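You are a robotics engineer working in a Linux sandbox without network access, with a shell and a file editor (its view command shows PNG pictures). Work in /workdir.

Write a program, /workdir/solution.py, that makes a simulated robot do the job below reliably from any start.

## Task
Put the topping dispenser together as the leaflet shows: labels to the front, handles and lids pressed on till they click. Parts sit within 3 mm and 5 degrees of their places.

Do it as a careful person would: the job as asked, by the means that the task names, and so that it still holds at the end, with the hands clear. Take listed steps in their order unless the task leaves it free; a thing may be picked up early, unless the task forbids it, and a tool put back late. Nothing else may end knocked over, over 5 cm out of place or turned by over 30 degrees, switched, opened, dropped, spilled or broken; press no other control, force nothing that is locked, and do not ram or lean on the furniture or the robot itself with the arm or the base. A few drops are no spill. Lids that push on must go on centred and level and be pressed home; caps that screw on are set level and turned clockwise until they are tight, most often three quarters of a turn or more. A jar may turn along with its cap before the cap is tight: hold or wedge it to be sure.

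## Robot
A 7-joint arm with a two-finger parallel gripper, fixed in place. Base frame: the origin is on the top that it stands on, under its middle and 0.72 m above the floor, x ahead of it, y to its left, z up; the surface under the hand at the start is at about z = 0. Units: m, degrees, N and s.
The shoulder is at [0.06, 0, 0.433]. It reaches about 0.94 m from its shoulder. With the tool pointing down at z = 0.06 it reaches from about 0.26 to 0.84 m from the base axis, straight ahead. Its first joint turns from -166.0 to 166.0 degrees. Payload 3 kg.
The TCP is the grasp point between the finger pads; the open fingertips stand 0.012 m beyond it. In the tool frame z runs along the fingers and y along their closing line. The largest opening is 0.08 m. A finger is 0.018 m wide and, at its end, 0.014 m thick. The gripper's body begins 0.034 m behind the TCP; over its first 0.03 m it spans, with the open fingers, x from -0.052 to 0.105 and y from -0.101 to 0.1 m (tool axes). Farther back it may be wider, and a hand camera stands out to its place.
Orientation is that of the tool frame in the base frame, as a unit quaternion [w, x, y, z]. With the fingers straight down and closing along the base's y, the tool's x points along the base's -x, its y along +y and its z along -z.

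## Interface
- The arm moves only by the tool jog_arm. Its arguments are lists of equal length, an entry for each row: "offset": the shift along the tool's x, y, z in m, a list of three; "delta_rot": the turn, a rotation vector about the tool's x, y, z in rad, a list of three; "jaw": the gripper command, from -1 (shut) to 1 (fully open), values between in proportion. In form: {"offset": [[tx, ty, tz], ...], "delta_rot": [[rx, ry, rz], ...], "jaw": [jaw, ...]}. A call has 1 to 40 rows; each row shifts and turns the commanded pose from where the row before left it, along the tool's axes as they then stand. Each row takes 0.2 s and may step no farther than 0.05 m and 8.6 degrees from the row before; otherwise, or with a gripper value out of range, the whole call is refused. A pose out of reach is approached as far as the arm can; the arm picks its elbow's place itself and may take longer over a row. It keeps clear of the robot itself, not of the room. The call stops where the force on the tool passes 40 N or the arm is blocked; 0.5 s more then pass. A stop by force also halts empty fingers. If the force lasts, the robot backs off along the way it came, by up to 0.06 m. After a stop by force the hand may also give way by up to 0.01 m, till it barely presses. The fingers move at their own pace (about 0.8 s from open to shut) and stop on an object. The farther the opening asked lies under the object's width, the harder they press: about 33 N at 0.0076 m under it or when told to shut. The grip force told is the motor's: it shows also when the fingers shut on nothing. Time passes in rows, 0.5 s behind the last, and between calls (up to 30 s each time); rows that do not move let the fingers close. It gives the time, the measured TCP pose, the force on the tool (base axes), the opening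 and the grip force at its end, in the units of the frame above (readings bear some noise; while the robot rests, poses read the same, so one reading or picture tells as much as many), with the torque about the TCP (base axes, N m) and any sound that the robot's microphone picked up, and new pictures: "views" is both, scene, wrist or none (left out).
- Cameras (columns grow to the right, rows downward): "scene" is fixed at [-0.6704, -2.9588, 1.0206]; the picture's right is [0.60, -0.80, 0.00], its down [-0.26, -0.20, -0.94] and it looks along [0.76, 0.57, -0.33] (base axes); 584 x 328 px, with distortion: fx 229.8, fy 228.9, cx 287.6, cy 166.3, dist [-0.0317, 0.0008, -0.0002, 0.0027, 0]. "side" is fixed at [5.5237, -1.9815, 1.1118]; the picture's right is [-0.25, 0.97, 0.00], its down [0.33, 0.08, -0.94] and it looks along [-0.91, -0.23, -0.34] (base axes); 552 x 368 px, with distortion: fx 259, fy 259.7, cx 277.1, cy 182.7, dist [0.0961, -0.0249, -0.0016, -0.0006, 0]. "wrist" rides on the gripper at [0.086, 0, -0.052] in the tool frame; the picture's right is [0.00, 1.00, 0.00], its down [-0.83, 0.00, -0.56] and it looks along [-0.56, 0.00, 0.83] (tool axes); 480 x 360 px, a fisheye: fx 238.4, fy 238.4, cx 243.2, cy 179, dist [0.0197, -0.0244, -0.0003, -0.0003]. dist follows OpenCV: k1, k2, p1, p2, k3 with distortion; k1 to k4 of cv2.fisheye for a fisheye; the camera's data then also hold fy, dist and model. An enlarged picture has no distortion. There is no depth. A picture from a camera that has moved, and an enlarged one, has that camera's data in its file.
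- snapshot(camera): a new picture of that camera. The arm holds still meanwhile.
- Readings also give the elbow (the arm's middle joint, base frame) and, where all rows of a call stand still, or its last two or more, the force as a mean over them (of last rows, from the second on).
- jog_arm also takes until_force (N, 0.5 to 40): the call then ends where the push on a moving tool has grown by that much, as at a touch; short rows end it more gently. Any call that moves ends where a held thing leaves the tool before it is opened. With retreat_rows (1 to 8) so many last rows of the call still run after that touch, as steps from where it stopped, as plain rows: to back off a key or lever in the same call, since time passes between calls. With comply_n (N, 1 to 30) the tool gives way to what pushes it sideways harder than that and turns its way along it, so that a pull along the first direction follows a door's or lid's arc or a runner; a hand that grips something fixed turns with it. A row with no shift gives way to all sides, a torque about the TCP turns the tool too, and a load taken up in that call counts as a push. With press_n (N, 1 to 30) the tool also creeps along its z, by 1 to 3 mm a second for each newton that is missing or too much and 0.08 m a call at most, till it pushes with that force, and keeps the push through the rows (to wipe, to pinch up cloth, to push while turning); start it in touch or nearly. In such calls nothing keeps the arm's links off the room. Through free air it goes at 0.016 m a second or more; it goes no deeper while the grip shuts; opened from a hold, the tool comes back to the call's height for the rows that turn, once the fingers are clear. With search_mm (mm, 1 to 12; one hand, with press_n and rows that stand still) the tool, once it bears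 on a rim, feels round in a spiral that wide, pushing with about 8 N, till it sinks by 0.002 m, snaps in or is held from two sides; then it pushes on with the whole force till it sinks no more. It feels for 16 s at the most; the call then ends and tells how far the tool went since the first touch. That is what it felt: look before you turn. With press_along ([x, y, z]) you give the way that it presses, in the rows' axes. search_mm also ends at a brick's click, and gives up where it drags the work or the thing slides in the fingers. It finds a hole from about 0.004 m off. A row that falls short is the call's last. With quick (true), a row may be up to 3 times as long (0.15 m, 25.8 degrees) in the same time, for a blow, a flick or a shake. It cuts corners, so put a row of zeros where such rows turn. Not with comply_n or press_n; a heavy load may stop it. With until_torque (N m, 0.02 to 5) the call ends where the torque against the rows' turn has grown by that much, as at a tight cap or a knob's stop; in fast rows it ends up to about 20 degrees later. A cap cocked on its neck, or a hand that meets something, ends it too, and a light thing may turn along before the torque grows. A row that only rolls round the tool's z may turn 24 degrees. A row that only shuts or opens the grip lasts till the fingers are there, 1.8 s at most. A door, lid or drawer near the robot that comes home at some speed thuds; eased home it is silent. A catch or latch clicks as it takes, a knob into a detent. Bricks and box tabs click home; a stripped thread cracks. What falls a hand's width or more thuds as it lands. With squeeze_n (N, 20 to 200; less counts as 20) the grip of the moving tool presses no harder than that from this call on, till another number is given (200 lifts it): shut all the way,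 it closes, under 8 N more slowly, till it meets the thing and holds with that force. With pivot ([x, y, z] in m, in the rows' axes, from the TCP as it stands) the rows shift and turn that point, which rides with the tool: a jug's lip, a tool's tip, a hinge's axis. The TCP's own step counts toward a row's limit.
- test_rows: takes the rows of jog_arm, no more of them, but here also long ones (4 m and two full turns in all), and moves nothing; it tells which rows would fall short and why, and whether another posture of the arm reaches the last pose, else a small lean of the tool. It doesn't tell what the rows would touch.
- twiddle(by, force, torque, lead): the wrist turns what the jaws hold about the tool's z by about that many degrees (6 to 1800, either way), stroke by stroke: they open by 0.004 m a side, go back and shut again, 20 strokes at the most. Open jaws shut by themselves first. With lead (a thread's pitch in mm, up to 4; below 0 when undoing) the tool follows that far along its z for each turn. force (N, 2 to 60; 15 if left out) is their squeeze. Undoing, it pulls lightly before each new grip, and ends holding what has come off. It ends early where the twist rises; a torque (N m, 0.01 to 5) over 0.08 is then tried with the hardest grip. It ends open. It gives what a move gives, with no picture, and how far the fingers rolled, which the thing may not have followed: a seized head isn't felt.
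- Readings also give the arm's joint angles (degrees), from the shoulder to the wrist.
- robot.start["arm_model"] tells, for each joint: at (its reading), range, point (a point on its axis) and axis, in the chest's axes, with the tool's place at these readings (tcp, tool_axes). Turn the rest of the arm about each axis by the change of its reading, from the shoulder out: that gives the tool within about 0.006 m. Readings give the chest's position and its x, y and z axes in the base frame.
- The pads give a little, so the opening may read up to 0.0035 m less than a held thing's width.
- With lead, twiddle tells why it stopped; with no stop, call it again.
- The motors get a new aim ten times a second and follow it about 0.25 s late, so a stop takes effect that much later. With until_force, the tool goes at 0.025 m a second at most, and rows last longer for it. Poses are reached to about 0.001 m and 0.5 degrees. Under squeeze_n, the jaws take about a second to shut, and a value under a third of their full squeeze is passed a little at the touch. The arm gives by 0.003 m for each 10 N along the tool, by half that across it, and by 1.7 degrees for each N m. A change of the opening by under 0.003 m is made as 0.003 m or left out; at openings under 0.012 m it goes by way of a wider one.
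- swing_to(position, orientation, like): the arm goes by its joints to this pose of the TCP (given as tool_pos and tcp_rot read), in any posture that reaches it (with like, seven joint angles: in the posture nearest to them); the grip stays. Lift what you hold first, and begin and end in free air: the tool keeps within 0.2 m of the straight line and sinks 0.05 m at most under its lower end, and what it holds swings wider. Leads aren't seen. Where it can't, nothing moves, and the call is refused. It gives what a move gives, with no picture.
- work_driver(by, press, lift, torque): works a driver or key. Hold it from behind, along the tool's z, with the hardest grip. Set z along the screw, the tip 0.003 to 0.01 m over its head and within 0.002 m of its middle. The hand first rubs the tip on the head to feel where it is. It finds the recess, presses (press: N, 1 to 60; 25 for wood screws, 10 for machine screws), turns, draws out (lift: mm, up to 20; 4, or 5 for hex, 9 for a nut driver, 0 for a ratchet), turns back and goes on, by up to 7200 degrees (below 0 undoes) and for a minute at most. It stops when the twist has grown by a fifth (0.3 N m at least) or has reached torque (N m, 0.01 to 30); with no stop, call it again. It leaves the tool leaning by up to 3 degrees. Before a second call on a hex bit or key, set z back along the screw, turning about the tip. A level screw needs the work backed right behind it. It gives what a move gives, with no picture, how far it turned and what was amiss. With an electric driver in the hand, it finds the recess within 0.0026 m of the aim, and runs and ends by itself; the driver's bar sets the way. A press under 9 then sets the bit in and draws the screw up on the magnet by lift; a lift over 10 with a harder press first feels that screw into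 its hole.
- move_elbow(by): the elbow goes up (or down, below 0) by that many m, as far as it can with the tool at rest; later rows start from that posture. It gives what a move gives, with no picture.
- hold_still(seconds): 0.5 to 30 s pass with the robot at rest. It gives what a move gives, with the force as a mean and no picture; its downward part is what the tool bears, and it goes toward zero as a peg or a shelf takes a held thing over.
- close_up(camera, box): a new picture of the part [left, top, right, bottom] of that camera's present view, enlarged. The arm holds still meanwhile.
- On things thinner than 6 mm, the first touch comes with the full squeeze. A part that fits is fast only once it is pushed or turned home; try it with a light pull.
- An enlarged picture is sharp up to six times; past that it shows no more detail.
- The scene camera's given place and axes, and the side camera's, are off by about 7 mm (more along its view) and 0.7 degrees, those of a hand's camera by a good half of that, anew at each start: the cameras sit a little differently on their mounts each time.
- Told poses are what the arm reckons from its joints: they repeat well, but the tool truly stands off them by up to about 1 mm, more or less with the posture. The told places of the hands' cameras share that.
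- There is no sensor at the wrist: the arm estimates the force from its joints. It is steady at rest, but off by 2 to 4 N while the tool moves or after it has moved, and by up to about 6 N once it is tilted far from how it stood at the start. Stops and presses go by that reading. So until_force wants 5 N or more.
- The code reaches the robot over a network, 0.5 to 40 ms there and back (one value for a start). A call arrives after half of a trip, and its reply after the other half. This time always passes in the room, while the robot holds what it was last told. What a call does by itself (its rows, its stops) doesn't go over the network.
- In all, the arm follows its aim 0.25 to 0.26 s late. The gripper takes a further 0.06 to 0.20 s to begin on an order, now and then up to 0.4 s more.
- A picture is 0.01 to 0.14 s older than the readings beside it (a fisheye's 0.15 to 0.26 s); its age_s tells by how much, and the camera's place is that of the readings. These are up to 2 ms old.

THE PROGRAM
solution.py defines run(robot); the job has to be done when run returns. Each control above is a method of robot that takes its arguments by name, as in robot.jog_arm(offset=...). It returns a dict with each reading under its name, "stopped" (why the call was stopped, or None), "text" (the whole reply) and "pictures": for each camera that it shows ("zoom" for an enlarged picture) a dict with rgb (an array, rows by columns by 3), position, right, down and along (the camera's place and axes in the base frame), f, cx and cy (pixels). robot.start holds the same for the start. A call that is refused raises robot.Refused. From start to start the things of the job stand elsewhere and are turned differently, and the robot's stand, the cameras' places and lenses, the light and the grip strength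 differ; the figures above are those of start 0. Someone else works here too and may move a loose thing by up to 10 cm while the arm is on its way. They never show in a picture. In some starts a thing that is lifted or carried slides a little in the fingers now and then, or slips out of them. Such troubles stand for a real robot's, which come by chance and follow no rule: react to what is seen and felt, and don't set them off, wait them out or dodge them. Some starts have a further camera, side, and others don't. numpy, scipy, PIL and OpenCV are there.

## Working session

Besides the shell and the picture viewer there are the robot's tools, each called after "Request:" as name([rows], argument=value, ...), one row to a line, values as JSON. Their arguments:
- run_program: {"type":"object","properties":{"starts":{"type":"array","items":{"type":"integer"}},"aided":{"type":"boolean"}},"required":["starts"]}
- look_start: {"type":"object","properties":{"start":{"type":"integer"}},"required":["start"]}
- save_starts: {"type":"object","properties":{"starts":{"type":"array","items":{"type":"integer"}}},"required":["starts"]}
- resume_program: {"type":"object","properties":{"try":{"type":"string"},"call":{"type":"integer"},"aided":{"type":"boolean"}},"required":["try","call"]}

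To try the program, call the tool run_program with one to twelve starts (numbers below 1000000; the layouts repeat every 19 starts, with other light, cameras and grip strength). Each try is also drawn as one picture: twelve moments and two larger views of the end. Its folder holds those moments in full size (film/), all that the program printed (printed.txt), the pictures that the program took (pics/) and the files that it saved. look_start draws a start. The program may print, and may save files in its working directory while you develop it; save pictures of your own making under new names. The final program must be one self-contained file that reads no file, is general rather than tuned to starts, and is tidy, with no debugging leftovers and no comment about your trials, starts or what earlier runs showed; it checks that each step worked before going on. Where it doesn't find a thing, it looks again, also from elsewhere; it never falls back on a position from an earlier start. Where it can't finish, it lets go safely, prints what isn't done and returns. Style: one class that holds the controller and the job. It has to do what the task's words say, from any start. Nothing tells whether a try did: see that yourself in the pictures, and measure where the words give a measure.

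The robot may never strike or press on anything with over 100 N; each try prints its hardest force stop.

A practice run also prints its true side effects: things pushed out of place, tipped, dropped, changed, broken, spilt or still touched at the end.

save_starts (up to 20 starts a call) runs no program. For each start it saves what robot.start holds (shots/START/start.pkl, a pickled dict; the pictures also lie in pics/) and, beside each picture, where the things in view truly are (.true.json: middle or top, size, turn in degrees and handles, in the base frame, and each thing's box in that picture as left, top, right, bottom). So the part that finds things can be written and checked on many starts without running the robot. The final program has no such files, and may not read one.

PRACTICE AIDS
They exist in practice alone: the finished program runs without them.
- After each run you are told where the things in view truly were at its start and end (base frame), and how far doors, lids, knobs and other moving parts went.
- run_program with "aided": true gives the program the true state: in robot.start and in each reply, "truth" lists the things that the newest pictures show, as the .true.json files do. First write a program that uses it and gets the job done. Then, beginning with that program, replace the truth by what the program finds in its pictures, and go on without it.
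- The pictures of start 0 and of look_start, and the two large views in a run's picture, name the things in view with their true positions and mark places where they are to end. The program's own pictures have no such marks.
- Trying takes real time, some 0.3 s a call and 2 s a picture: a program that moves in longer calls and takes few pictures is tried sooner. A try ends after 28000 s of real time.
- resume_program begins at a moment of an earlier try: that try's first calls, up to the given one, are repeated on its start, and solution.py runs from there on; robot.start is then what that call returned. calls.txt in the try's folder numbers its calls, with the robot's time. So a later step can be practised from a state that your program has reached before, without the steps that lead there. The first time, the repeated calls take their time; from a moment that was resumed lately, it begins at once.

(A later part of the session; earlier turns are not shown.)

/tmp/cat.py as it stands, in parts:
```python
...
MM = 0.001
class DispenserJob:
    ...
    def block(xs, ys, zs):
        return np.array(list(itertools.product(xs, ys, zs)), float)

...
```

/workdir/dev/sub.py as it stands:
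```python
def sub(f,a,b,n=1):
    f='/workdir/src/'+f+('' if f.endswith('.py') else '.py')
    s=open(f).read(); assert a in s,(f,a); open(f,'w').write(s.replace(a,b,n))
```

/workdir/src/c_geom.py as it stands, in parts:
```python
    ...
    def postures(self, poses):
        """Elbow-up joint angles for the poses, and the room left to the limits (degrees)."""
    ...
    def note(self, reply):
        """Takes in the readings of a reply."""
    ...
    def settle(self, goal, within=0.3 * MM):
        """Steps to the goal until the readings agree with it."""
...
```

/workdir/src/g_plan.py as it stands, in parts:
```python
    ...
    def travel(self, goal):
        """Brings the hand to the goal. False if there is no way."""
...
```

```bash
cd /workdir && cat src/j_act.py; cat dev/build.py dev/dbg.py dev/lg.sh; ls dev
```

```text
    # --------------------------------------------------------------- handling

    def feel(self, goal, force=8, step=0.004):
        """Goes straight toward the goal until something resists. False if something did."""
        free = self.jog(self.line(self.tool, goal, step), rest=2, until_force=force)
        if self.held and not self.holding():
            raise RuntimeError(f"the {self.held.kind} slipped out of the fingers")
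        return free

    def holding(self):
        return self.held is not None and self.reading["grip_width"] > self.width - 4 * MM

    def take(self, part, grasp):
        """Takes hold of a loose part and lifts it."""
        self.set_jaw(grasp.opening)
        self.go(self.shift(z=0.08) @ part.pose @ np.linalg.inv(grasp.grip))
        self.look_again(part)
        tool = part.pose @ np.linalg.inv(grasp.grip)
        if not (self.settle(self.shift(z=0.08) @ tool, 2 * MM) and self.feel(tool, step=0.005)
                and self.settle(tool, 0.6 * MM)):
            raise RuntimeError(f"the hand can't get down to the {part.kind}")
        self.look_again(part)
        distance, angle = self.gap(part.pose, tool @ grasp.grip)
        if distance > 3 * MM or angle > 5:
            raise RuntimeError(f"the {part.kind} has moved")
        self.set_jaw(0)
        self.log("width", self.reading["grip_width"], self.force)  #D
        if abs(self.reading["grip_width"] - grasp.width + 0.7 * MM) > 3.5 * MM:
            self.set_jaw(grasp.opening)
            self.forget(part)
            raise RuntimeError(f"the fingers missed the {part.kind}")
        self.held, self.grip, self.width, self.taken_at = part, grasp.grip, grasp.width, tool
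        self.move(self.line(self.tool, self.shift(z=0.02) @ tool, 0.006))

    def let_go(self, opening, rest=0):
        """Opens the fingers and lifts the hand off the part."""
        self.held = None
        self.set_jaw(opening)
        self.move([self.tool] * rest + self.line(self.tool, self.shift(z=0.06) @ self.tool, 0.01), rest=3)

    def held_outline(self):
        return self.outline(self.thing(self.held.kind, None, self.tool @ self.grip), 0.008)

    def put_down(self, tool):
        """Sets the held part on the table, with the hand at about that pose."""
        part = self.held
        self.carry(self.shift(z=0.03) @ tool)
        view = self.close_up(self.held_outline())
        self.measure_grip(view)
        self.show("put", view, [(part.kind, self.tool @ self.grip)])  #D
        if part.kind not in ("wheel", "handle") and self.ready(part):
            tool = self.rested(part.kind, tool @ self.grip) @ np.linalg.inv(self.grip)
        tool = self.shift(z=-self.apply(tool @ self.grip, self.shapes[part.kind].corners)[:, 2].min()) @ tool
        self.settle(self.shift(z=0.02) @ tool, MM)
        self.feel(self.shift(z=-MM) @ tool, 6, 0.003)
        self.log("put", part.kind, self.delta(tool, self.tool), self.force)  #D
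        part.pose = self.rested(part.kind, self.tool @ self.grip)
        self.let_go(self.width + 0.008, 3)

    def way(self):
        """The direction in which the held part goes home."""
        return self.stand.pose[:3, :3] @ self.PARTS[self.held.kind].way

    def before(self, tool, back):
        """The tool's pose with the held part drawn out of its place and that many mm farther."""
        return self.shift(*-self.way() * (self.PARTS[self.held.kind].depth + back) * MM) @ tool

    def short(self, tool):
        return (tool[:3, 3] - self.tool[:3, 3]) @ self.way()

    def align(self, slot, like, back):
        """Brings the held part before its place, by a picture that shows both.

        Returns the tool's pose with the part home.
        """
        part = self.held
        mate = self.mate("wheel" if part.kind == "handle" else part.kind, slot)
        target = self.thing(part.kind, None, self.goal(part.kind, slot))
        view = self.close_up(np.vstack([self.held_outline(), self.outline(target, 0.02)]))
        self.measure_grip(view)
        self.show("align", view, [(part.kind, self.tool @ self.grip), (mate.kind, mate.pose)])  #D
        self.measure_mate(mate, view, part.kind != "handle")
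        tool = self.goal(part.kind, slot, like @ self.grip) @ np.linalg.inv(self.grip)
        if not self.settle(self.before(tool, back)):
            raise RuntimeError("the arm can't get there")
        return tool

    def push_in(self, tool):
        """Lowers the held part into its place. False if it didn't get there."""
        self.feel(self.shift(*self.way() * 4 * MM) @ tool, 8, 0.002)
        self.log("push", self.short(tool) * 1000, self.delta(tool, self.tool, self.stand.pose), self.force, self.truth(self.held, self.tool @ self.grip, True))  #D
        return self.short(tool) < min(0.45 * self.PARTS[self.held.kind].depth, 6) * MM

    def press(self, limit, count):
        """Presses on step by step, up to the limit (N), until there is a click. False if none came."""
        for _ in range(count):
            if "snap" in self.heard or -self.force @ self.way() > limit:
                break
            stopped = not self.jog([self.shift(*self.way() * 1.5 * MM) @ self.tool], rest=3)
            self.log("press", self.force)  #D
            if stopped:
                break
        return "snap" in self.heard

    def push_handle(self, tool):
        """Presses the held handle onto its shaft, which slides back by its play, and draws that forward again."""
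        home = self.shift(*self.way() * self.PLAY) @ tool
        self.feel(self.shift(*self.way() * 2 * MM) @ home, 7, 0.002)
        self.log("push", self.short(home) * 1000, self.delta(home, self.tool, self.stand.pose), self.force, self.heard, self.truth(self.held, self.tool @ self.grip, True))  #D
        clicked = "snap" in self.heard or self.short(home) < 5 * MM and self.press(11, 3)
        if clicked:
            self.settle(tool)
        return clicked

    def push_lid(self, tool):
        """Presses the held lid onto its hopper; if it sticks half way in, it is let fall level first."""
        self.push_in(tool)
        if 2.5 * MM < self.short(tool) < 5 * MM:
            self.set_jaw(self.width + 0.005)
            self.set_jaw(0)
        clicked = self.short(tool) < 5 * MM and self.press(45, 18)
        self.jog([self.shift(z=self.GIVE * max(0, self.force[2])) @ self.tool], rest=3)
        return clicked

    def seat(self, plan):
        """Fits the held part into its slot and lets go of it."""
        part = self.held
        push = {"handle": self.push_handle, "lid": self.push_lid}.get(part.kind, self.push_in)
        self.carry(self.before(plan.tool, 15))
        self.align(plan.slot, plan.tool, 5)
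        for _ in range(4):
            tool = self.align(plan.slot, plan.tool, 2)
            self.heard = ""
            if push(tool):
                break
            self.move(self.line(self.tool, self.before(tool, 8), 0.004), rest=3)
        else:
            raise RuntimeError(f"the {part.kind} doesn't go in")
        part.slot = plan.slot
        part.pose = self.goal(part.kind, plan.slot)
        self.let_go(self.width + 0.01)
        if not self.sits(part):
            self.forget(part)
            raise RuntimeError(f"the {part.kind} hasn't stayed in its place")

    # -------------------------------------------------------------------- job

    def recover(self):
        """Frees the hand after a step that failed; a part that it holds goes back to where it lay."""
        self.jog([], rest=4)
        if self.held and not self.holding():
            self.log("DROPPED", self.held.kind)  #D
            self.forget(self.held)
            self.held = None
        self.jog(self.line(self.tool, self.shift(z=0.06) @ self.tool, 0.01), rest=2)
        if self.held:
            self.put_down(self.taken_at)

    def install(self, kind, slot):
        """Gets a part of the kind into the slot, clearing the way for it and trying again as needed."""
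        trouble = None
        for _ in range(12):
            plan = None
            try:
                if trouble:
                    self.recover()
                    trouble = None
                self.survey()
                plan = self.plan(kind, slot)
                self.log("PLAN", kind, slot, plan.part.kind, "fit" if plan.slot is not None else "move", plan.grasp.tilt, plan.cost, self.to_polar(plan.tool))  #D
                self.take(plan.part, plan.grasp)
                if plan.slot is not None:
                    return self.seat(plan)
                self.put_down(plan.tool)
            except RuntimeError as error:
                self.log("ERROR", kind, slot, error)  #D
                trouble = error
                if plan:
                    plan.part.failed.append(plan.grasp.grip)
                if self.fitted(kind, slot):
                    return None
        raise trouble or RuntimeError(f"no {kind} could be brought into place")

    def withdraw(self):
        """Lets go of what is still held, on the table, and lifts the hand clear."""
        for _ in range(3):
            try:
                self.recover()
                break
            except RuntimeError:
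                continue
        if self.held:
            self.feel(self.shift(z=-self.tool[2, 3]) @ self.tool, 6)
            self.let_go(self.width + 0.01)
        self.jog(self.line(self.tool, self.shift(z=max(0, 0.4 - self.tool[2, 3])) @ self.tool), rest=2)

    def run(self):
        try:
            self.survey()
            slots = sorted((0, 1), key=lambda slot: self.to_polar(self.goal("chute", slot) @ self.DOWN)[0])
            for kind, slot in itertools.product(self.PARTS, slots):
                self.install(kind, slot)
        except RuntimeError as error:
            print("Stopped:", error)
        self.withdraw()
        undone = [f"{self.SIDES[slot]} {kind}" for kind in self.PARTS for slot in (0, 1) if not self.fitted(kind, slot)]
        print("Not fitted: " + ", ".join(undone) if undone else "The dispenser is put together.")


def run(robot):
    DispenserJob(robot).run()
import sys,glob,re
src=''.join(open(f).read() for f in sorted(glob.glob('/workdir/src/*.py')))
if len(sys.argv)>1:
    src+=''.join('\n\n'+open('/workdir/dev/'+a+'.py').read() for a in sys.argv[1:])
else:
    src=''.join(l for l in src.splitlines(True) if not l.rstrip().endswith('#D'))
open('/workdir/solution.py','w').write(src); compile(src,'solution.py','exec'); print(len(src.splitlines()),'lines')
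import time as _time, pickle as _pickle
_KIND={'dispenser stand':'stand','chute':'chute','paddle wheel':'wheel','green hopper':'hopper','orange hopper':'hopper','dispenser handle':'handle','hopper lid':'lid','leaflet':'leaflet'}
_T0=_time.time(); _LOG=open('log.txt','w'); _N=[0]; _TR=[[]]
def _fmt(x):
    if isinstance(x,(float,np.floating)): return '%.3g'%x if abs(x)<1 else '%.2f'%x
    if isinstance(x,np.ndarray): return '['+' '.join(_fmt(float(round(v,3))) for v in x.ravel())+']'
    if isinstance(x,(list,tuple)): return '('+' '.join(_fmt(v) for v in x)+')'
    if isinstance(x,dict): return '{'+' '.join('%s:%s'%(k,_fmt(v)) for k,v in x.items())+'}'
    return str(x)
def _log(self,*a):
    _LOG.write('%4.0f %4.0f '%(_time.time()-_T0,self.reading.get('clock',0))+' '.join(_fmt(x) for x in a)+'\n'); _LOG.flush()
def _delta(self,a,b,axes=None):
    R=np.eye(3) if axes is None else axes[:3,:3]
    return np.r_[(b[:3,3]-a[:3,3])@R*1000,Rotation.from_matrix(b[:3,:3]@a[:3,:3].T).as_rotvec(degrees=True)@R].round(1)
def _truth(self,thing,pose=None,rel=False):
    pose=thing.pose if pose is None else pose
    c=self.apply(pose,self.shapes[thing.kind].middle)
    ts=[t for t in _TR[0] if _KIND.get(t['name'])==thing.kind]
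    if not ts: return 'T-'
    t=min(ts,key=lambda t:np.linalg.norm(t['centre']-c)); yaw=np.degrees(np.arctan2(pose[1,0],pose[0,0]))
    per={'chute':180,'lid':90,'handle':180}.get(thing.kind,360)
    out='T'+_fmt(((c-t['centre'])*1000).round(1))+' y%.1f t%s'%((yaw-t['yaw']+per/2)%per-per/2,t['tilt'])
    st=[u for u in _TR[0] if u['name']=='dispenser stand']
    if rel and st: out+=' rel'+_fmt(((np.array(t['centre'])-[*st[0]['centre'][:2],0])@self.turn('z',st[0]['yaw'])[:3,:3]*1000).round(1))+' %d'%((t['yaw']-st[0]['yaw']+180)%360-180)
    return out
def _show(self,name,v,items):
    _N[0]+=1; sc=1.5
    im=cv2.resize((255*(v.rgb/255.)**0.6).astype('uint8'),None,fx=sc,fy=sc,interpolation=cv2.INTER_CUBIC)
    for kind,pose in items:
        shape=self.shapes[kind]
        idx,n,w=self.edges(v,shape,pose,[*[(self.shapes[k],p) for k,p in items if p is not pose],*self.hand(v)])
        if not len(idx): continue
        p=self.project(v,self.apply(pose,shape.points[idx])); m,c=self.find_edges(v,p,n,2)
        for q,mm,cc in zip(p,m,c):
            col=(0,255,0) if abs(mm)<0.8 and cc>0.3 else (255,255,0) if abs(mm)<1.5 and cc>0.3 else (255,0,255)
            cv2.circle(im,tuple(int(round(x*8)) for x in (q+0.5)*sc-0.5),10,col,-1,cv2.LINE_AA,3)
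    cv2.imwrite('d%03d_%s_%s.jpg'%(_N[0],name,items[0][0]),im[::-1,::-1,::-1])
    keep={k:x for k,x in vars(v).items() if k not in('tones','hand')}
    _pickle.dump(dict(view=keep,items=items,mount=self.mount,grip=self.grip,things=[(t.kind,t.colour,t.pose,t.slot,t is self.held) for t in self.things],truth=_TR[0]),open('d%03d.pkl'%_N[0],'wb'))
    self.log('   pic',_N[0])
class _Spy:
    def __init__(s,r): s.r=r; s.start=r.start; s.Refused=r.Refused; _pickle.dump(r.start,open('start.pkl','wb'))
    def __getattr__(s,n):
        f=getattr(s.r,n)
        def call(**k):
            out=f(**k)
            if out.get('truth'): _TR[0]=out['truth']
            return out
        return call
DispenserJob.log=_log; DispenserJob.delta=_delta; DispenserJob.truth=_truth; DispenserJob.show=_show
def run(robot):
    try: DispenserJob(_Spy(robot)).run()
    except Exception:
        import traceback; traceback.print_exc(); _LOG.write(traceback.format_exc()); _LOG.flush()
#!/bin/bash
# lg.sh run [pattern] : short view of the logs
for d in /workdir/runs/$1_start${3:-*}; do echo "== $d"; grep -v " pic \|None stopped in row" $d/log.txt | grep -E "${2:-ERROR|push|press|ROUTE|astray|REFUSED|swing off|Trace|Error|missing|\*}" | cut -c6-${W:-190}; done
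aid.py
base.py
build.py
cal.py
collect.py
dbg.py
dims.py
ds.py
e1.py
e2.py
e3.py
e4.py
exp1.py
ih.py
lg.sh
maps.py
meas.py
meas2.py
mounts.pkl
mounts_true.pkl
off.py
pk.py
rp.py
sh.py
sheet.py
sub.py
t1.py
t10.py
t11.py
t12.py
t13.py
t14.py
t2.py
t20.py
t21.py
t22.py
t23.py
t24.py
t25.py
t26.py
t27.py
t28.py
t29.py
t3.py
t30.py
t31.py
t32.py
t33.py
t34.py
t35.py
t36.py
t37.py
t38.py
t4.py
t5.py
t6.py
t7.py
t8.py
t9.py
v1.py
x1.py
x_reach.py
```

```bash
cd /workdir && cat dev/t31.py dev/sub.py dev/off.py dev/rp.py dev/t35.py; ls shots | head -50; ls runs | tail -30
```

```text
from t10 import *
from scipy.spatial import ConvexHull
for s in ([int(a) for a in sys.argv[1:]] or D):
    j=world(s); j.things=[t for t in j.things if t.pose[2,3]>-0.5]; out=[]; t0=time.time(); tc=[]
    j.table=ConvexHull([t.pose[:2,3] for t in j.things if t.kind!='leaflet']).equations
    for k in j.PARTS:
        order=sorted((0,1),key=lambda sl:j.to_polar(j.stand.pose@j.shift(0.1*sl-0.05)@j.DOWN)[0])
        for slot in order:
            for n in range(6):
                try: p=j.plan(k,slot)
                except RuntimeError as e:
                    out.append('FAIL '+k); part=j.loose(k)[0]; part.pose=j.goal(k,slot); part.slot=slot; break
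                j.held,j.grip,j.width=p.part,p.grasp.grip,p.grasp.width
                j.tool=j.shift(z=0.02)@p.part.pose@np.linalg.inv(j.grip)
                goal=j.shift(z=0.03)@p.tool if p.slot is None else j.before(p.tool,15)
                t1=time.time(); w=j.low_way(goal); tc.append(time.time()-t1)
                if w is None: c='NONE(%s)'%('noroute' if j.route(goal) is None else 'high')
                else:
                    low=j.lowest(j.boxes(p.part.kind,np.array(w)@j.grip))*100; c='%d:%.0f/%.0f'%(len(w),np.median(low),low.max())
                j.held=None
                if p.slot is None:
                    p.part.pose=j.rested(p.part.kind,p.tool@p.grasp.grip); out.append('mv-%s %s'%(p.part.kind[:2],c))
                else:
                    p.part.pose=p.tool@p.grasp.grip; p.part.slot=slot; out.append('%s %s'%(k[:2].upper(),c)); break
            else:
                out.append('LOOP '+k); part=j.loose(k)[0]; part.pose=j.goal(k,slot); part.slot=slot
    print(s,' | '.join(out),'%.0fs %.1f'%(time.time()-t0,max(tc)),flush=True)
def sub(f,a,b,n=1):
    f='/workdir/src/'+f+('' if f.endswith('.py') else '.py')
    s=open(f).read(); assert a in s,(f,a); open(f,'w').write(s.replace(a,b,n))
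import sys,glob,numpy as np,cv2,time
sys.path.insert(0,'/workdir/dev')
from ds import load,sheet
from types import SimpleNamespace
def source():
    return ''.join(open(f).read() for f in sorted(glob.glob('/workdir/src/*.py')))
NS={}
exec(compile(source(),'/tmp/cat.py','exec'),NS); open('/tmp/cat.py','w').write(source())
Job=NS['DispenserJob']; MM=0.001
Job.log=lambda self,*a:None
def job(d):
    return Job(SimpleNamespace(start=d['start']))
KIND={'dispenser stand':'stand','chute':'chute','paddle wheel':'wheel','green hopper':'hopper','orange hopper':'hopper','dispenser handle':'handle','hopper lid':'lid','leaflet':'leaflet'}
def tpose(j,t):
    k=KIND[t['name']]
    return j.shift(t['centre'][0],t['centre'][1],0.018 if k=='wheel' else 0)@j.turn('z',t['yaw'])
def draw(j,v,items,scale=2,screens=(),gamma=0.7):
    im=cv2.resize((255*(v.rgb/255.)**gamma).astype('uint8'),None,fx=scale,fy=scale,interpolation=cv2.INTER_CUBIC)
    for shape,pose in items:
        idx,n,w=j.edges(v,shape,pose,[*screens,*j.hand(v)])
        if not len(idx): continue
        p=j.project(v,j.apply(pose,shape.points[idx])); m,c=j.find_edges(v,p,n,2)
        for q,mm,cc in zip(p,m,c):
            col=(0,255,0) if abs(mm)<0.8 and cc>0.3 else (255,255,0) if abs(mm)<1.5 and cc>0.3 else (255,0,255)
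            cv2.circle(im,tuple(int(round(x*8)) for x in (q+0.5)*scale-0.5),int(8*max(1,scale*1.0)),col,-1,cv2.LINE_AA,3)
    return im[::-1,::-1]
def err(j,a,b):
    s=j.between(a,b); return np.r_[s[:3]*1000,np.degrees(s[3:])]
np.set_printoptions(precision=2,suppress=True,linewidth=170)
Job.delta=lambda *a,**k:0; Job.truth=lambda *a,**k:0; Job.show=lambda *a,**k:0
from off import *
import json,pickle
def rdir(r): return glob.glob('/workdir/runs/%s_start%s'%tuple(r.split('_')))[0]
def rjob(r): return Job(SimpleNamespace(start=pickle.load(open(rdir(r)+'/start.pkl','rb'))))
def rviews(j,r,cam='wrist'):
    out=[]
    for f in sorted(glob.glob(rdir(r)+'/pics/*_%s.json'%cam)):
        p=json.load(open(f)); p['rgb']=cv2.imread(f[:-4]+'png')[:,:,::-1].copy()
        v=j.read_picture(p); v.tool=v.told@np.linalg.inv(j.LENS); v.opening=0.08; v.name=f.split('/')[-1]; out.append(v)
    return out
def rstate(r,n):
    j=rjob(r); d=pickle.load(open(rdir(r)+'/d%03d.pkl'%n,'rb')); j.mount=d['mount']; j.grip=d['grip']; j.things=[]
    for k,c,P,slot,held in d['things']:
        t=j.thing(k,c,P); t.slot=slot; j.things.append(t)
        if held: j.held=t
        if k=='stand': j.stand=t
    v=SimpleNamespace(**d['view']); j.tool=v.tool; j.reading=dict(j.reading,grip_width=v.opening)
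    return j,v,d
from ih import *
kind=sys.argv[1]; E=[]; import os; INNER=float(os.environ.get("INNER",0))
for r,n,j,v,t,cnt in inhand(kind,'02[02]*'):
    if r in('020_0','020_3') or cnt>(3 if r[:3]=='022' else 1): continue
    if kind=='wheel' and abs((np.degrees(np.arctan2(*(j.tool@j.grip)[[1,0],0]))-t['yaw']+180)%360-180)>90: continue
    if INNER: j.shapes[kind].inner=INNER
    t0=time.time(); j.last_agree=0; j.measure_grip(v)
    P=j.tool@j.grip
    e,tilt,tt=terr(j,kind,P,t)
    if kind in('wheel','handle'): tilt=abs(90-tilt); tt=abs(90-tt)
    d=pickle.load(open(rdir(r)+'/d%03d.pkl'%n,'rb')); rel=np.full(3,np.nan); mag=np.nan
    st=[u for u in d['truth'] if 'stand' in u['name']]
    if len(d['items'])>1 and st:
        mk,mp=d['items'][1]; mate=min((u for u in j.things if u.kind==mk),key=lambda u:np.abs(u.pose-mp).sum())
        try:
            j.measure_mate(mate,v,kind!='handle'); tm=tpose3(j,mk,d,mate.pose)
            em=(j.middle(mate)-tm['centre'])*1000; rel=(j.tool[:3,:3]@e-em)@j.stand.pose[:3,:3]
        except RuntimeError: rel[:]=99
    E.append([*e,tilt-tt,j.last_agree,*rel,time.time()-t0])
    if np.abs(e).max()>3 or abs(tilt-tt)>2 or j.last_agree<0.5 or np.nanmax(np.abs([*rel[:2],0]))>1.6: print(kind,r,n,cnt,e.round(1),'tilt %.0f %s'%(tilt,tt),'%.2f'%j.last_agree,'rel',rel.round(1),flush=True)
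E=np.array(E); m=np.nanmedian(E,0); print(kind,len(E),'median',m,'\n mad',np.nanmedian(np.abs(E-m),0))
0
1
10
11
12
13
14
15
16
17
18
2
3
4
5
6
7
8
9
017_start12
018_start10
019_start10
019_start12
019_start13
019_start9
020_start0
020_start1
020_start12
020_start13
020_start18
020_start2
020_start3
020_start6
020_start7
020_start9
021_start18
022_start0
022_start1
022_start10
022_start11
022_start14
022_start18
022_start2
022_start4
022_start5
022_start6
022_start7
022_start8
023_start17
```

```bash
cd /workdir && W=150 dev/lg.sh 022 "ERROR|DROPPED|Trace|missing|NO ROUTE" | head -150
```

```text
== /workdir/runs/022_start0
 162 missing
 244 missing
 387 missing
 466 ERROR chute 0 the arm was stopped
 726 ERROR handle 1 the handle has moved
 879 ERROR hopper 1 there is no way to take a hopper and fit it
 883 ERROR hopper 1 there is no way to take a hopper and fit it
 886 ERROR hopper 1 there is no way to take a hopper and fit it
 890 ERROR hopper 1 there is no way to take a hopper and fit it
 894 ERROR hopper 1 there is no way to take a hopper and fit it
 898 ERROR hopper 1 there is no way to take a hopper and fit it
 901 ERROR hopper 1 there is no way to take a hopper and fit it
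 905 ERROR hopper 1 there is no way to take a hopper and fit it
 908 ERROR hopper 1 there is no way to take a hopper and fit it
 912 ERROR hopper 1 there is no way to take a hopper and fit it
 916 ERROR hopper 1 there is no way to take a hopper and fit it
 919 ERROR hopper 1 there is no way to take a hopper and fit it
== /workdir/runs/022_start1
 180 ERROR chute 0 the arm was stopped
 182 DROPPED chute
 184 missing
 239 ERROR chute 0 there is no way to take a chute and fit it
 245 ERROR chute 0 there is no way to take a chute and fit it
 249 ERROR chute 0 there is no way to take a chute and fit it
 253 ERROR chute 0 there is no way to take a chute and fit it
 256 ERROR chute 0 there is no way to take a chute and fit it
 260 ERROR chute 0 there is no way to take a chute and fit it
 264 ERROR chute 0 there is no way to take a chute and fit it
 268 ERROR chute 0 there is no way to take a chute and fit it
 271 ERROR chute 0 there is no way to take a chute and fit it
 275 ERROR chute 0 there is no way to take a chute and fit it
 279 ERROR chute 0 there is no way to take a chute and fit it
== /workdir/runs/022_start10
 471 ERROR handle 1 the handle has moved
== /workdir/runs/022_start11
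 134 ERROR chute 0 it isn't where it lay
 138 missing
== /workdir/runs/022_start14
 484 ERROR handle 0 the arm can't get there
 644 ERROR handle 1 it isn't where it lay
 648 missing
 774 ERROR hopper 0 the hopper has moved
== /workdir/runs/022_start18
 162 ERROR chute 0 it isn't where it lay
 166 missing
 265 ERROR chute 0 the arm can't get there
 418 ERROR wheel 0 the arm can't get there
 465 ERROR wheel 0 the arm was stopped
 466 DROPPED wheel
 468 missing
 545 ERROR wheel 0 the arm can't get there
 596 ERROR wheel 0 the arm was stopped
 597 DROPPED wheel
 600 missing
 730 ERROR wheel 0 the wheel doesn't go in
 797 ERROR wheel 0 the arm can't get there
 894 ERROR wheel 1 the arm was stopped
 895 DROPPED wheel
 898 missing
1058 NO ROUTE [0.542 39.17 0.042 141.52 0.053 -10.33] [0.234 53.31 0.134 2.35 15.07 -9.77]
1058 ERROR handle 0 the arm can't get there
1089 NO ROUTE [0.541 39.23 0.041 141.00 -0.364 -9.98] [0.234 53.31 0.134 2.35 15.07 -9.77]
1089 ERROR handle 0 the arm can't get there
1126 NO ROUTE [0.541 39.17 0.042 140.60 0.021 -10.33] [0.234 53.31 0.134 2.35 15.07 -9.77]
1126 ERROR handle 0 the arm can't get there
1164 NO ROUTE [0.541 39.14 0.042 141.09 -0.135 -10.21] [0.234 53.31 0.134 2.35 15.07 -9.77]
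1164 ERROR handle 0 the arm can't get there
1201 NO ROUTE [0.54 39.30 0.041 141.16 -0.04 -9.98] [0.234 53.31 0.134 2.35 15.07 -9.77]
1201 ERROR handle 0 the arm can't get there
1279 NO ROUTE [0.437 16.21 0.041 162.98 0.073 -10.33] [0.234 53.31 0.134 2.35 15.07 -9.77]
1279 ERROR handle 0 the arm can't get there
1316 NO ROUTE [0.437 16.30 0.041 163.24 0.041 -10.21] [0.234 53.31 0.134 2.35 15.07 -9.77]
1316 ERROR handle 0 the arm can't get there
1353 NO ROUTE [0.438 16.24 0.041 162.95 -0.043 -10.21] [0.234 53.31 0.134 2.35 15.07 -9.77]
1353 ERROR handle 0 the arm can't get there
1393 NO ROUTE [0.436 16.29 0.042 162.79 0.081 -10.10] [0.234 53.31 0.134 2.35 15.07 -9.77]
1393 ERROR handle 0 the arm can't get there
1436 NO ROUTE [0.436 16.40 0.041 163.37 0.135 -9.87] [0.234 53.31 0.134 2.35 15.07 -9.77]
1436 ERROR handle 0 the arm can't get there
== /workdir/runs/022_start2
== /workdir/runs/022_start4
 249 ERROR wheel 1 the arm can't get there
 294 ERROR wheel 1 the arm was stopped
 295 DROPPED wheel
 297 missing
 540 ERROR handle 1 the arm was stopped
 541 DROPPED handle
 544 missing
 612 ERROR handle 1 the arm was stopped
 765 ERROR handle 0 there is no way to take a handle and fit it
 769 ERROR handle 0 there is no way to take a handle and fit it
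 773 ERROR handle 0 there is no way to take a handle and fit it
 776 ERROR handle 0 there is no way to take a handle and fit it
 780 ERROR handle 0 there is no way to take a handle and fit it
 784 ERROR handle 0 there is no way to take a handle and fit it
 788 ERROR handle 0 there is no way to take a handle and fit it
 791 ERROR handle 0 there is no way to take a handle and fit it
 795 ERROR handle 0 there is no way to take a handle and fit it
 799 ERROR handle 0 there is no way to take a handle and fit it
 802 ERROR handle 0 there is no way to take a handle and fit it
 806 ERROR handle 0 there is no way to take a handle and fit it
== /workdir/runs/022_start5
== /workdir/runs/022_start6
 469 NO ROUTE [0.268 4.24 0.214 128.77 14.22 19.40] [0.231 3.38 0.134 136.36 15.30 19.53]
 469 ERROR handle 1 the arm can't get there
 524 NO ROUTE [0.269 4.50 0.214 128.34 14.16 19.79] [0.231 3.38 0.134 136.36 15.30 19.53]
 524 ERROR handle 1 the arm can't get there
 579 NO ROUTE [0.27 4.39 0.215 128.56 14.54 19.55] [0.231 3.38 0.134 136.36 15.30 19.53]
 579 ERROR handle 1 the arm can't get there
 645 ERROR handle 1 the dispenser isn't where it stood
 768 NO ROUTE [0.269 4.58 0.215 128.27 14.52 19.56] [0.23 3.50 0.135 136.20 15.30 19.53]
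 768 ERROR handle 1 the arm can't get there
 833 ERROR handle 1 the dispenser isn't where it stood
 955 NO ROUTE [0.271 4.81 0.217 127.82 14.55 19.11] [0.23 3.49 0.135 136.32 15.30 19.53]
 955 ERROR handle 1 the arm can't get there
1019 ERROR handle 1 the dispenser isn't where it stood
1178 NO ROUTE [0.256 1.48 0.216 125.02 14.40 19.41] [0.23 3.53 0.135 136.19 15.30 19.53]
1178 ERROR handle 1 the arm can't get there
1223 ERROR handle 1 the handle has moved
== /workdir/runs/022_start7
 283 ERROR wheel 0 the hand can't get down to the wheel
 308 ERROR wheel 0 the wheel has moved
 476 ERROR handle 1 the arm can't get there
 491 ERROR handle 1 the arm was stopped
 492 DROPPED handle
 494 missing
 610 missing
 767 missing
 830 ERROR handle 0 no handle is to be seen
 834 missing
 927 ERROR handle 0 no handle is to be seen
 931 missing
1045 ERROR handle 0 no handle is to be seen
1049 missing
1102 ERROR handle 0 no handle is to be seen
1106 missing
1195 ERROR handle 0 no handle is to be seen
1199 missing
1300 ERROR handle 0 no handle is to be seen
1304 missing
1365 ERROR handle 0 no handle is to be seen
1369 missing
1455 ERROR handle 0 no handle is to be seen
1459 missing
1551 ERROR handle 0 no handle is to be seen
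1556 missing
1621 ERROR handle 0 no handle is to be seen
1625 missing
1718 ERROR handle 0 no handle is to be seen
```

```bash
cd /workdir && cat dev/t10.py dev/ds.py dev/ih.py && python3 - <<'E'
import sys; sys.path.insert(0,'dev')
from sub import sub
# init
sub('b_init','''        self.table = None
''','''        self.table = list(self.block((-0.05, 0.05), (-0.05, 0.05), [0])[:, :2])
        self.lost_at = None
        self.searches = len(self.ROUNDS)
        self.failed = []
''')
sub('b_init','''"""fronts lists the turns about z that may bring its label to the front, failed the grips tried in vain."""''','''"""fronts lists the turns about z that may bring its label to the front; leaning: it lies on something."""''')
sub('b_init','failed=[])','leaning=False)')
sub('g_plan','''        """How far the places lie inside the area that the things were found on, and so on the table."""
        return -(places[..., :2] @ self.table[:, :2].T + self.table[:, 2]).max(-1)
''','''        """How far the places lie inside the area that the things were found on, and so on the table."""
        sides = ConvexHull(self.table).equations
        return -(places[..., :2] @ sides[:, :2].T + sides[:, 2]).max(-1)

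    def astray(self):
        """Whether the elbow has wandered off to a side."""
        return np.abs(np.degrees(self.postures([self.tool])[0][0]) - self.reading["joint angles"]).max() > 25
''')
sub('g_plan','''        if np.abs(np.degrees(self.postures([self.tool])[0][0]) - self.reading["joint angles"]).max() > 25:
''','''        if self.astray():
''')
sub('g_plan','''        poses[[0, -1], 2, 3] = np.maximum(poses[[0, -1], 2, 3], ends[:, 2, 3])
        return poses
''','''        floor = np.full(len(poses), 0.0 if self.held else ends[:, 2, 3].min())
        floor[[0, -1]] = ends[:, 2, 3]
        poses[:, 2, 3] = np.maximum(poses[:, 2, 3], floor)
        return poses
''')
sub('g_plan','''        if not (self.travel(goal) and self.settle(goal, 2 * MM)):
            raise RuntimeError("the arm can't get there")
''','''        arrived = self.travel(goal)
        if arrived and self.astray():
            self.note(self.robot.move_elbow(by=0.3))
            self.log("elbow", self.reading["joint angles"])  #D
        if not (arrived and self.settle(goal, 2 * MM)):
            raise RuntimeError("the arm can't get there")
''')
E
```

```text
from off import *
import pickle
D=load()
LEAF={7:(0.041,0.52,85),14:(0.033,0.474,85),16:(0.031,0.468,84),17:(0.074,0.525,93),2:(0.05,0.46,90),11:(0.03,0.46,90),13:(0.03,0.46,90),15:(0.06,0.47,90)}
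Job.find_label=lambda self,h:True
def world(s):
    d=D[s]; j=job(d)
    for t in d['truth']:
        k=KIND.get(t['name'])
        if not k: continue
        P=tpose(j,t)
        if k=='handle': P=P@j.shift(z=0.01)@j.turn('x',-90)
        j.things.append(j.thing(k,t['name'].split()[0],P))
        if k=='stand': j.stand=j.things[-1]
    if not any(t.kind=='leaflet' for t in j.things): j.things.append(j.thing('leaflet',None,j.shift(*LEAF[s][:2])@j.turn('z',LEAF[s][2])))
    return j
if __name__=='__main__':
  for s in D:
    j=world(s); placed={}; out=[]; t0=time.time()
    for k,spec in j.PARTS.items():
        for slot in (0,1):
            mate=j.stand.pose@j.shift(0.1*slot-0.05) if k=='chute' else placed[spec.onto,slot].pose
            goal=mate@j.shift(*np.array(spec.place)*MM)
            c=[t for t in j.things if t.kind==k and t.slot is None and (k!='hopper' or t.colour==('green','orange')[slot])]
            if k=='handle':
                p=c[0]; gs=j.grasps(k,j.shift(0.5,0,0.016),(-30,-20,-10,0,10,20,30)); cs=j.seat_strain(p,goal,gs)[0].min(1)+[abs(g.tilt)/2 for g in gs]; g,cost=gs[cs.argmin()],cs.min()
            else:
                pl=[j.plan_direct(p,goal) for p in c]; i=np.argmin([x[1] for x in pl]); p=c[i]; g,cost=pl[i]
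            out.append('%s %s/%.0f'%(k[:2],g.tilt if g else '-',cost))
            p.pose=goal; p.slot=slot; placed[k,slot]=p
    print(s,' | '.join(out),'%.0fs'%(time.time()-t0))
import pickle,glob,numpy as np
def load():
    D={}
    for f in sorted(glob.glob('/workdir/runs/01[234]_start*/data.pkl')):
        s=int(f.split('start')[1].split('/')[0]); D[s]=pickle.load(open(f,'rb'))
    for d in D.values():
        for v in d['wide']+d['stand']+[v for t,v in d['look']]: v.centre=v.centre-0.5
    return dict(sorted(D.items()))
def sheet(ims,out,cols,size=None,labels=None):
    import cv2
    if size: ims=[cv2.resize(i,(int(i.shape[1]*size/max(i.shape[:2])),int(i.shape[0]*size/max(i.shape[:2]))),interpolation=cv2.INTER_AREA) for i in ims]
    w=max(i.shape[1] for i in ims);h=max(i.shape[0] for i in ims)
    W=np.zeros((h*((len(ims)+cols-1)//cols),w*cols,3),'uint8')
    for k,i in enumerate(ims):
        if i.ndim==2: i=np.dstack([i]*3)
        i=np.ascontiguousarray(i)
        if labels: cv2.putText(i,str(labels[k]),(3,14),0,0.45,(255,255,0),1)
        W[h*(k//cols):h*(k//cols)+i.shape[0],w*(k%cols):w*(k%cols)+i.shape[1]]=i
    cv2.imwrite(out,W[:,:,::-1])
from rp import *
import os
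def tpose3(j,kind,d,pose):
    c=j.apply(pose,j.shapes[kind].middle)
    ts=[t for t in d['truth'] if KIND.get(t['name'])==kind]
    if not ts: return None
    return min(ts,key=lambda t:np.linalg.norm(t['centre']-c))
def inhand(kind,runs='02*'):
    """(run,n,job,view,truth,first) with job.grip = grip as taken"""
    for dd in sorted(glob.glob('/workdir/runs/%s_start*'%runs)):
        r=dd.split('/')[-1].replace('start',''); g=None; cnt=0
        for f in sorted(glob.glob(dd+'/d*_%s.jpg'%kind)):
            n=int(f.split('/')[-1][1:4]); name=f.split('/')[-1].split('_')[1]
            if name=='take':
                d=pickle.load(open(dd+'/d%03d.pkl'%n,'rb')); g=np.linalg.solve(d['view']['tool'],d['items'][0][1]); cnt=0
            elif name in('align','put') and g is not None:
                j,v,d=rstate(r,n); j.grip=g; t=tpose3(j,kind,d,d['items'][0][1]); cnt+=1
                if t is not None and j.held is not None: yield r,n,j,v,t,cnt
def terr(j,kind,pose,t):
    e=(j.apply(pose,j.shapes[kind].middle)-t['centre'])*1000
    ax=pose[:3,1] if kind in('wheel','handle') else pose[:3,2]
    tilt=np.degrees(np.arccos(ax[2]))
    return e@j.tool[:3,:3], tilt, t['tilt']
```

```bash
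cd /workdir && grep -h " study " runs/02[02]_*/log.txt | awk '{k=$4; a=$5; t=$6; if (t>0.4) {b=int(a*10); h[k" "b]++}} END{for(x in h) print x, h[x]}' | sort | awk '{printf "%s:%s=%s  ", $1,$2,$3} END{print ""}'; grep -h " look " runs/02[02]_*/log.txt | awk '{k=$4; a=$5; b=int(a*10); h[k" "b]++} END{for(x in h) print x, h[x]}' | sort | awk '{printf "%s:%s=%s  ", $1,$2,$3} END{print ""}';  grep -h " mate " runs/02[02]_*/log.txt | awk '{k=$4; a=$5; b=int(a*10); h[k" "b]++} END{for(x in h) print x, h[x]}' | sort | awk '{printf "%s:%s=%s  ", $1,$2,$3} END{print ""}'; grep -h " seated " runs/02[02]_*/log.txt | awk '{k=$4; a=$5; b=int(a*10); h[k" "b]++} END{for(x in h) print x, h[x]}' | sort | awk '{printf "%s:%s=%s  ", $1,$2,$3} END{print ""}'
```

```text
chute:2=8  chute:3=4  chute:5=4  chute:7=1  chute:8=33  chute:9=16  handle:1=7  handle:2=1  handle:4=1  handle:5=2  handle:6=1  handle:7=16  handle:8=26  hopper:2=28  hopper:3=32  hopper:4=7  hopper:5=5  hopper:6=2  hopper:7=24  hopper:8=18  hopper:9=4  lid:5=2  lid:6=6  lid:7=6  lid:8=22  lid:9=8  wheel:5=3  wheel:6=7  wheel:7=47  wheel:8=1  
chute:1=5  chute:2=2  chute:3=1  chute:4=5  chute:5=3  chute:6=4  chute:7=22  chute:8=68  chute:9=11  handle:0=1  handle:4=7  handle:5=44  handle:6=45  handle:7=80  handle:8=30  hopper:2=1  hopper:5=1  hopper:6=10  hopper:7=22  hopper:8=35  hopper:9=10  lid:5=1  lid:6=2  lid:7=13  lid:8=27  lid:9=7  wheel:0=2  wheel:1=4  wheel:2=2  wheel:4=1  wheel:5=12  wheel:6=42  wheel:7=89  wheel:8=20  
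chute:1=1  chute:2=2  chute:3=1  chute:4=2  chute:5=4  chute:6=12  chute:7=43  chute:8=132  chute:9=69  hopper:5=1  hopper:6=1  hopper:7=8  hopper:8=32  hopper:9=7  stand:3=2  stand:6=4  stand:7=21  stand:8=52  stand:9=16  
chute:7=2  chute:8=30  chute:9=8  handle:1=1  handle:3=1  handle:6=5  handle:7=15  handle:8=3  hopper:8=13  hopper:9=5  lid:7=2  lid:8=8  lid:9=8  wheel:3=3  wheel:4=7  wheel:5=5  wheel:6=12  wheel:7=7  
```

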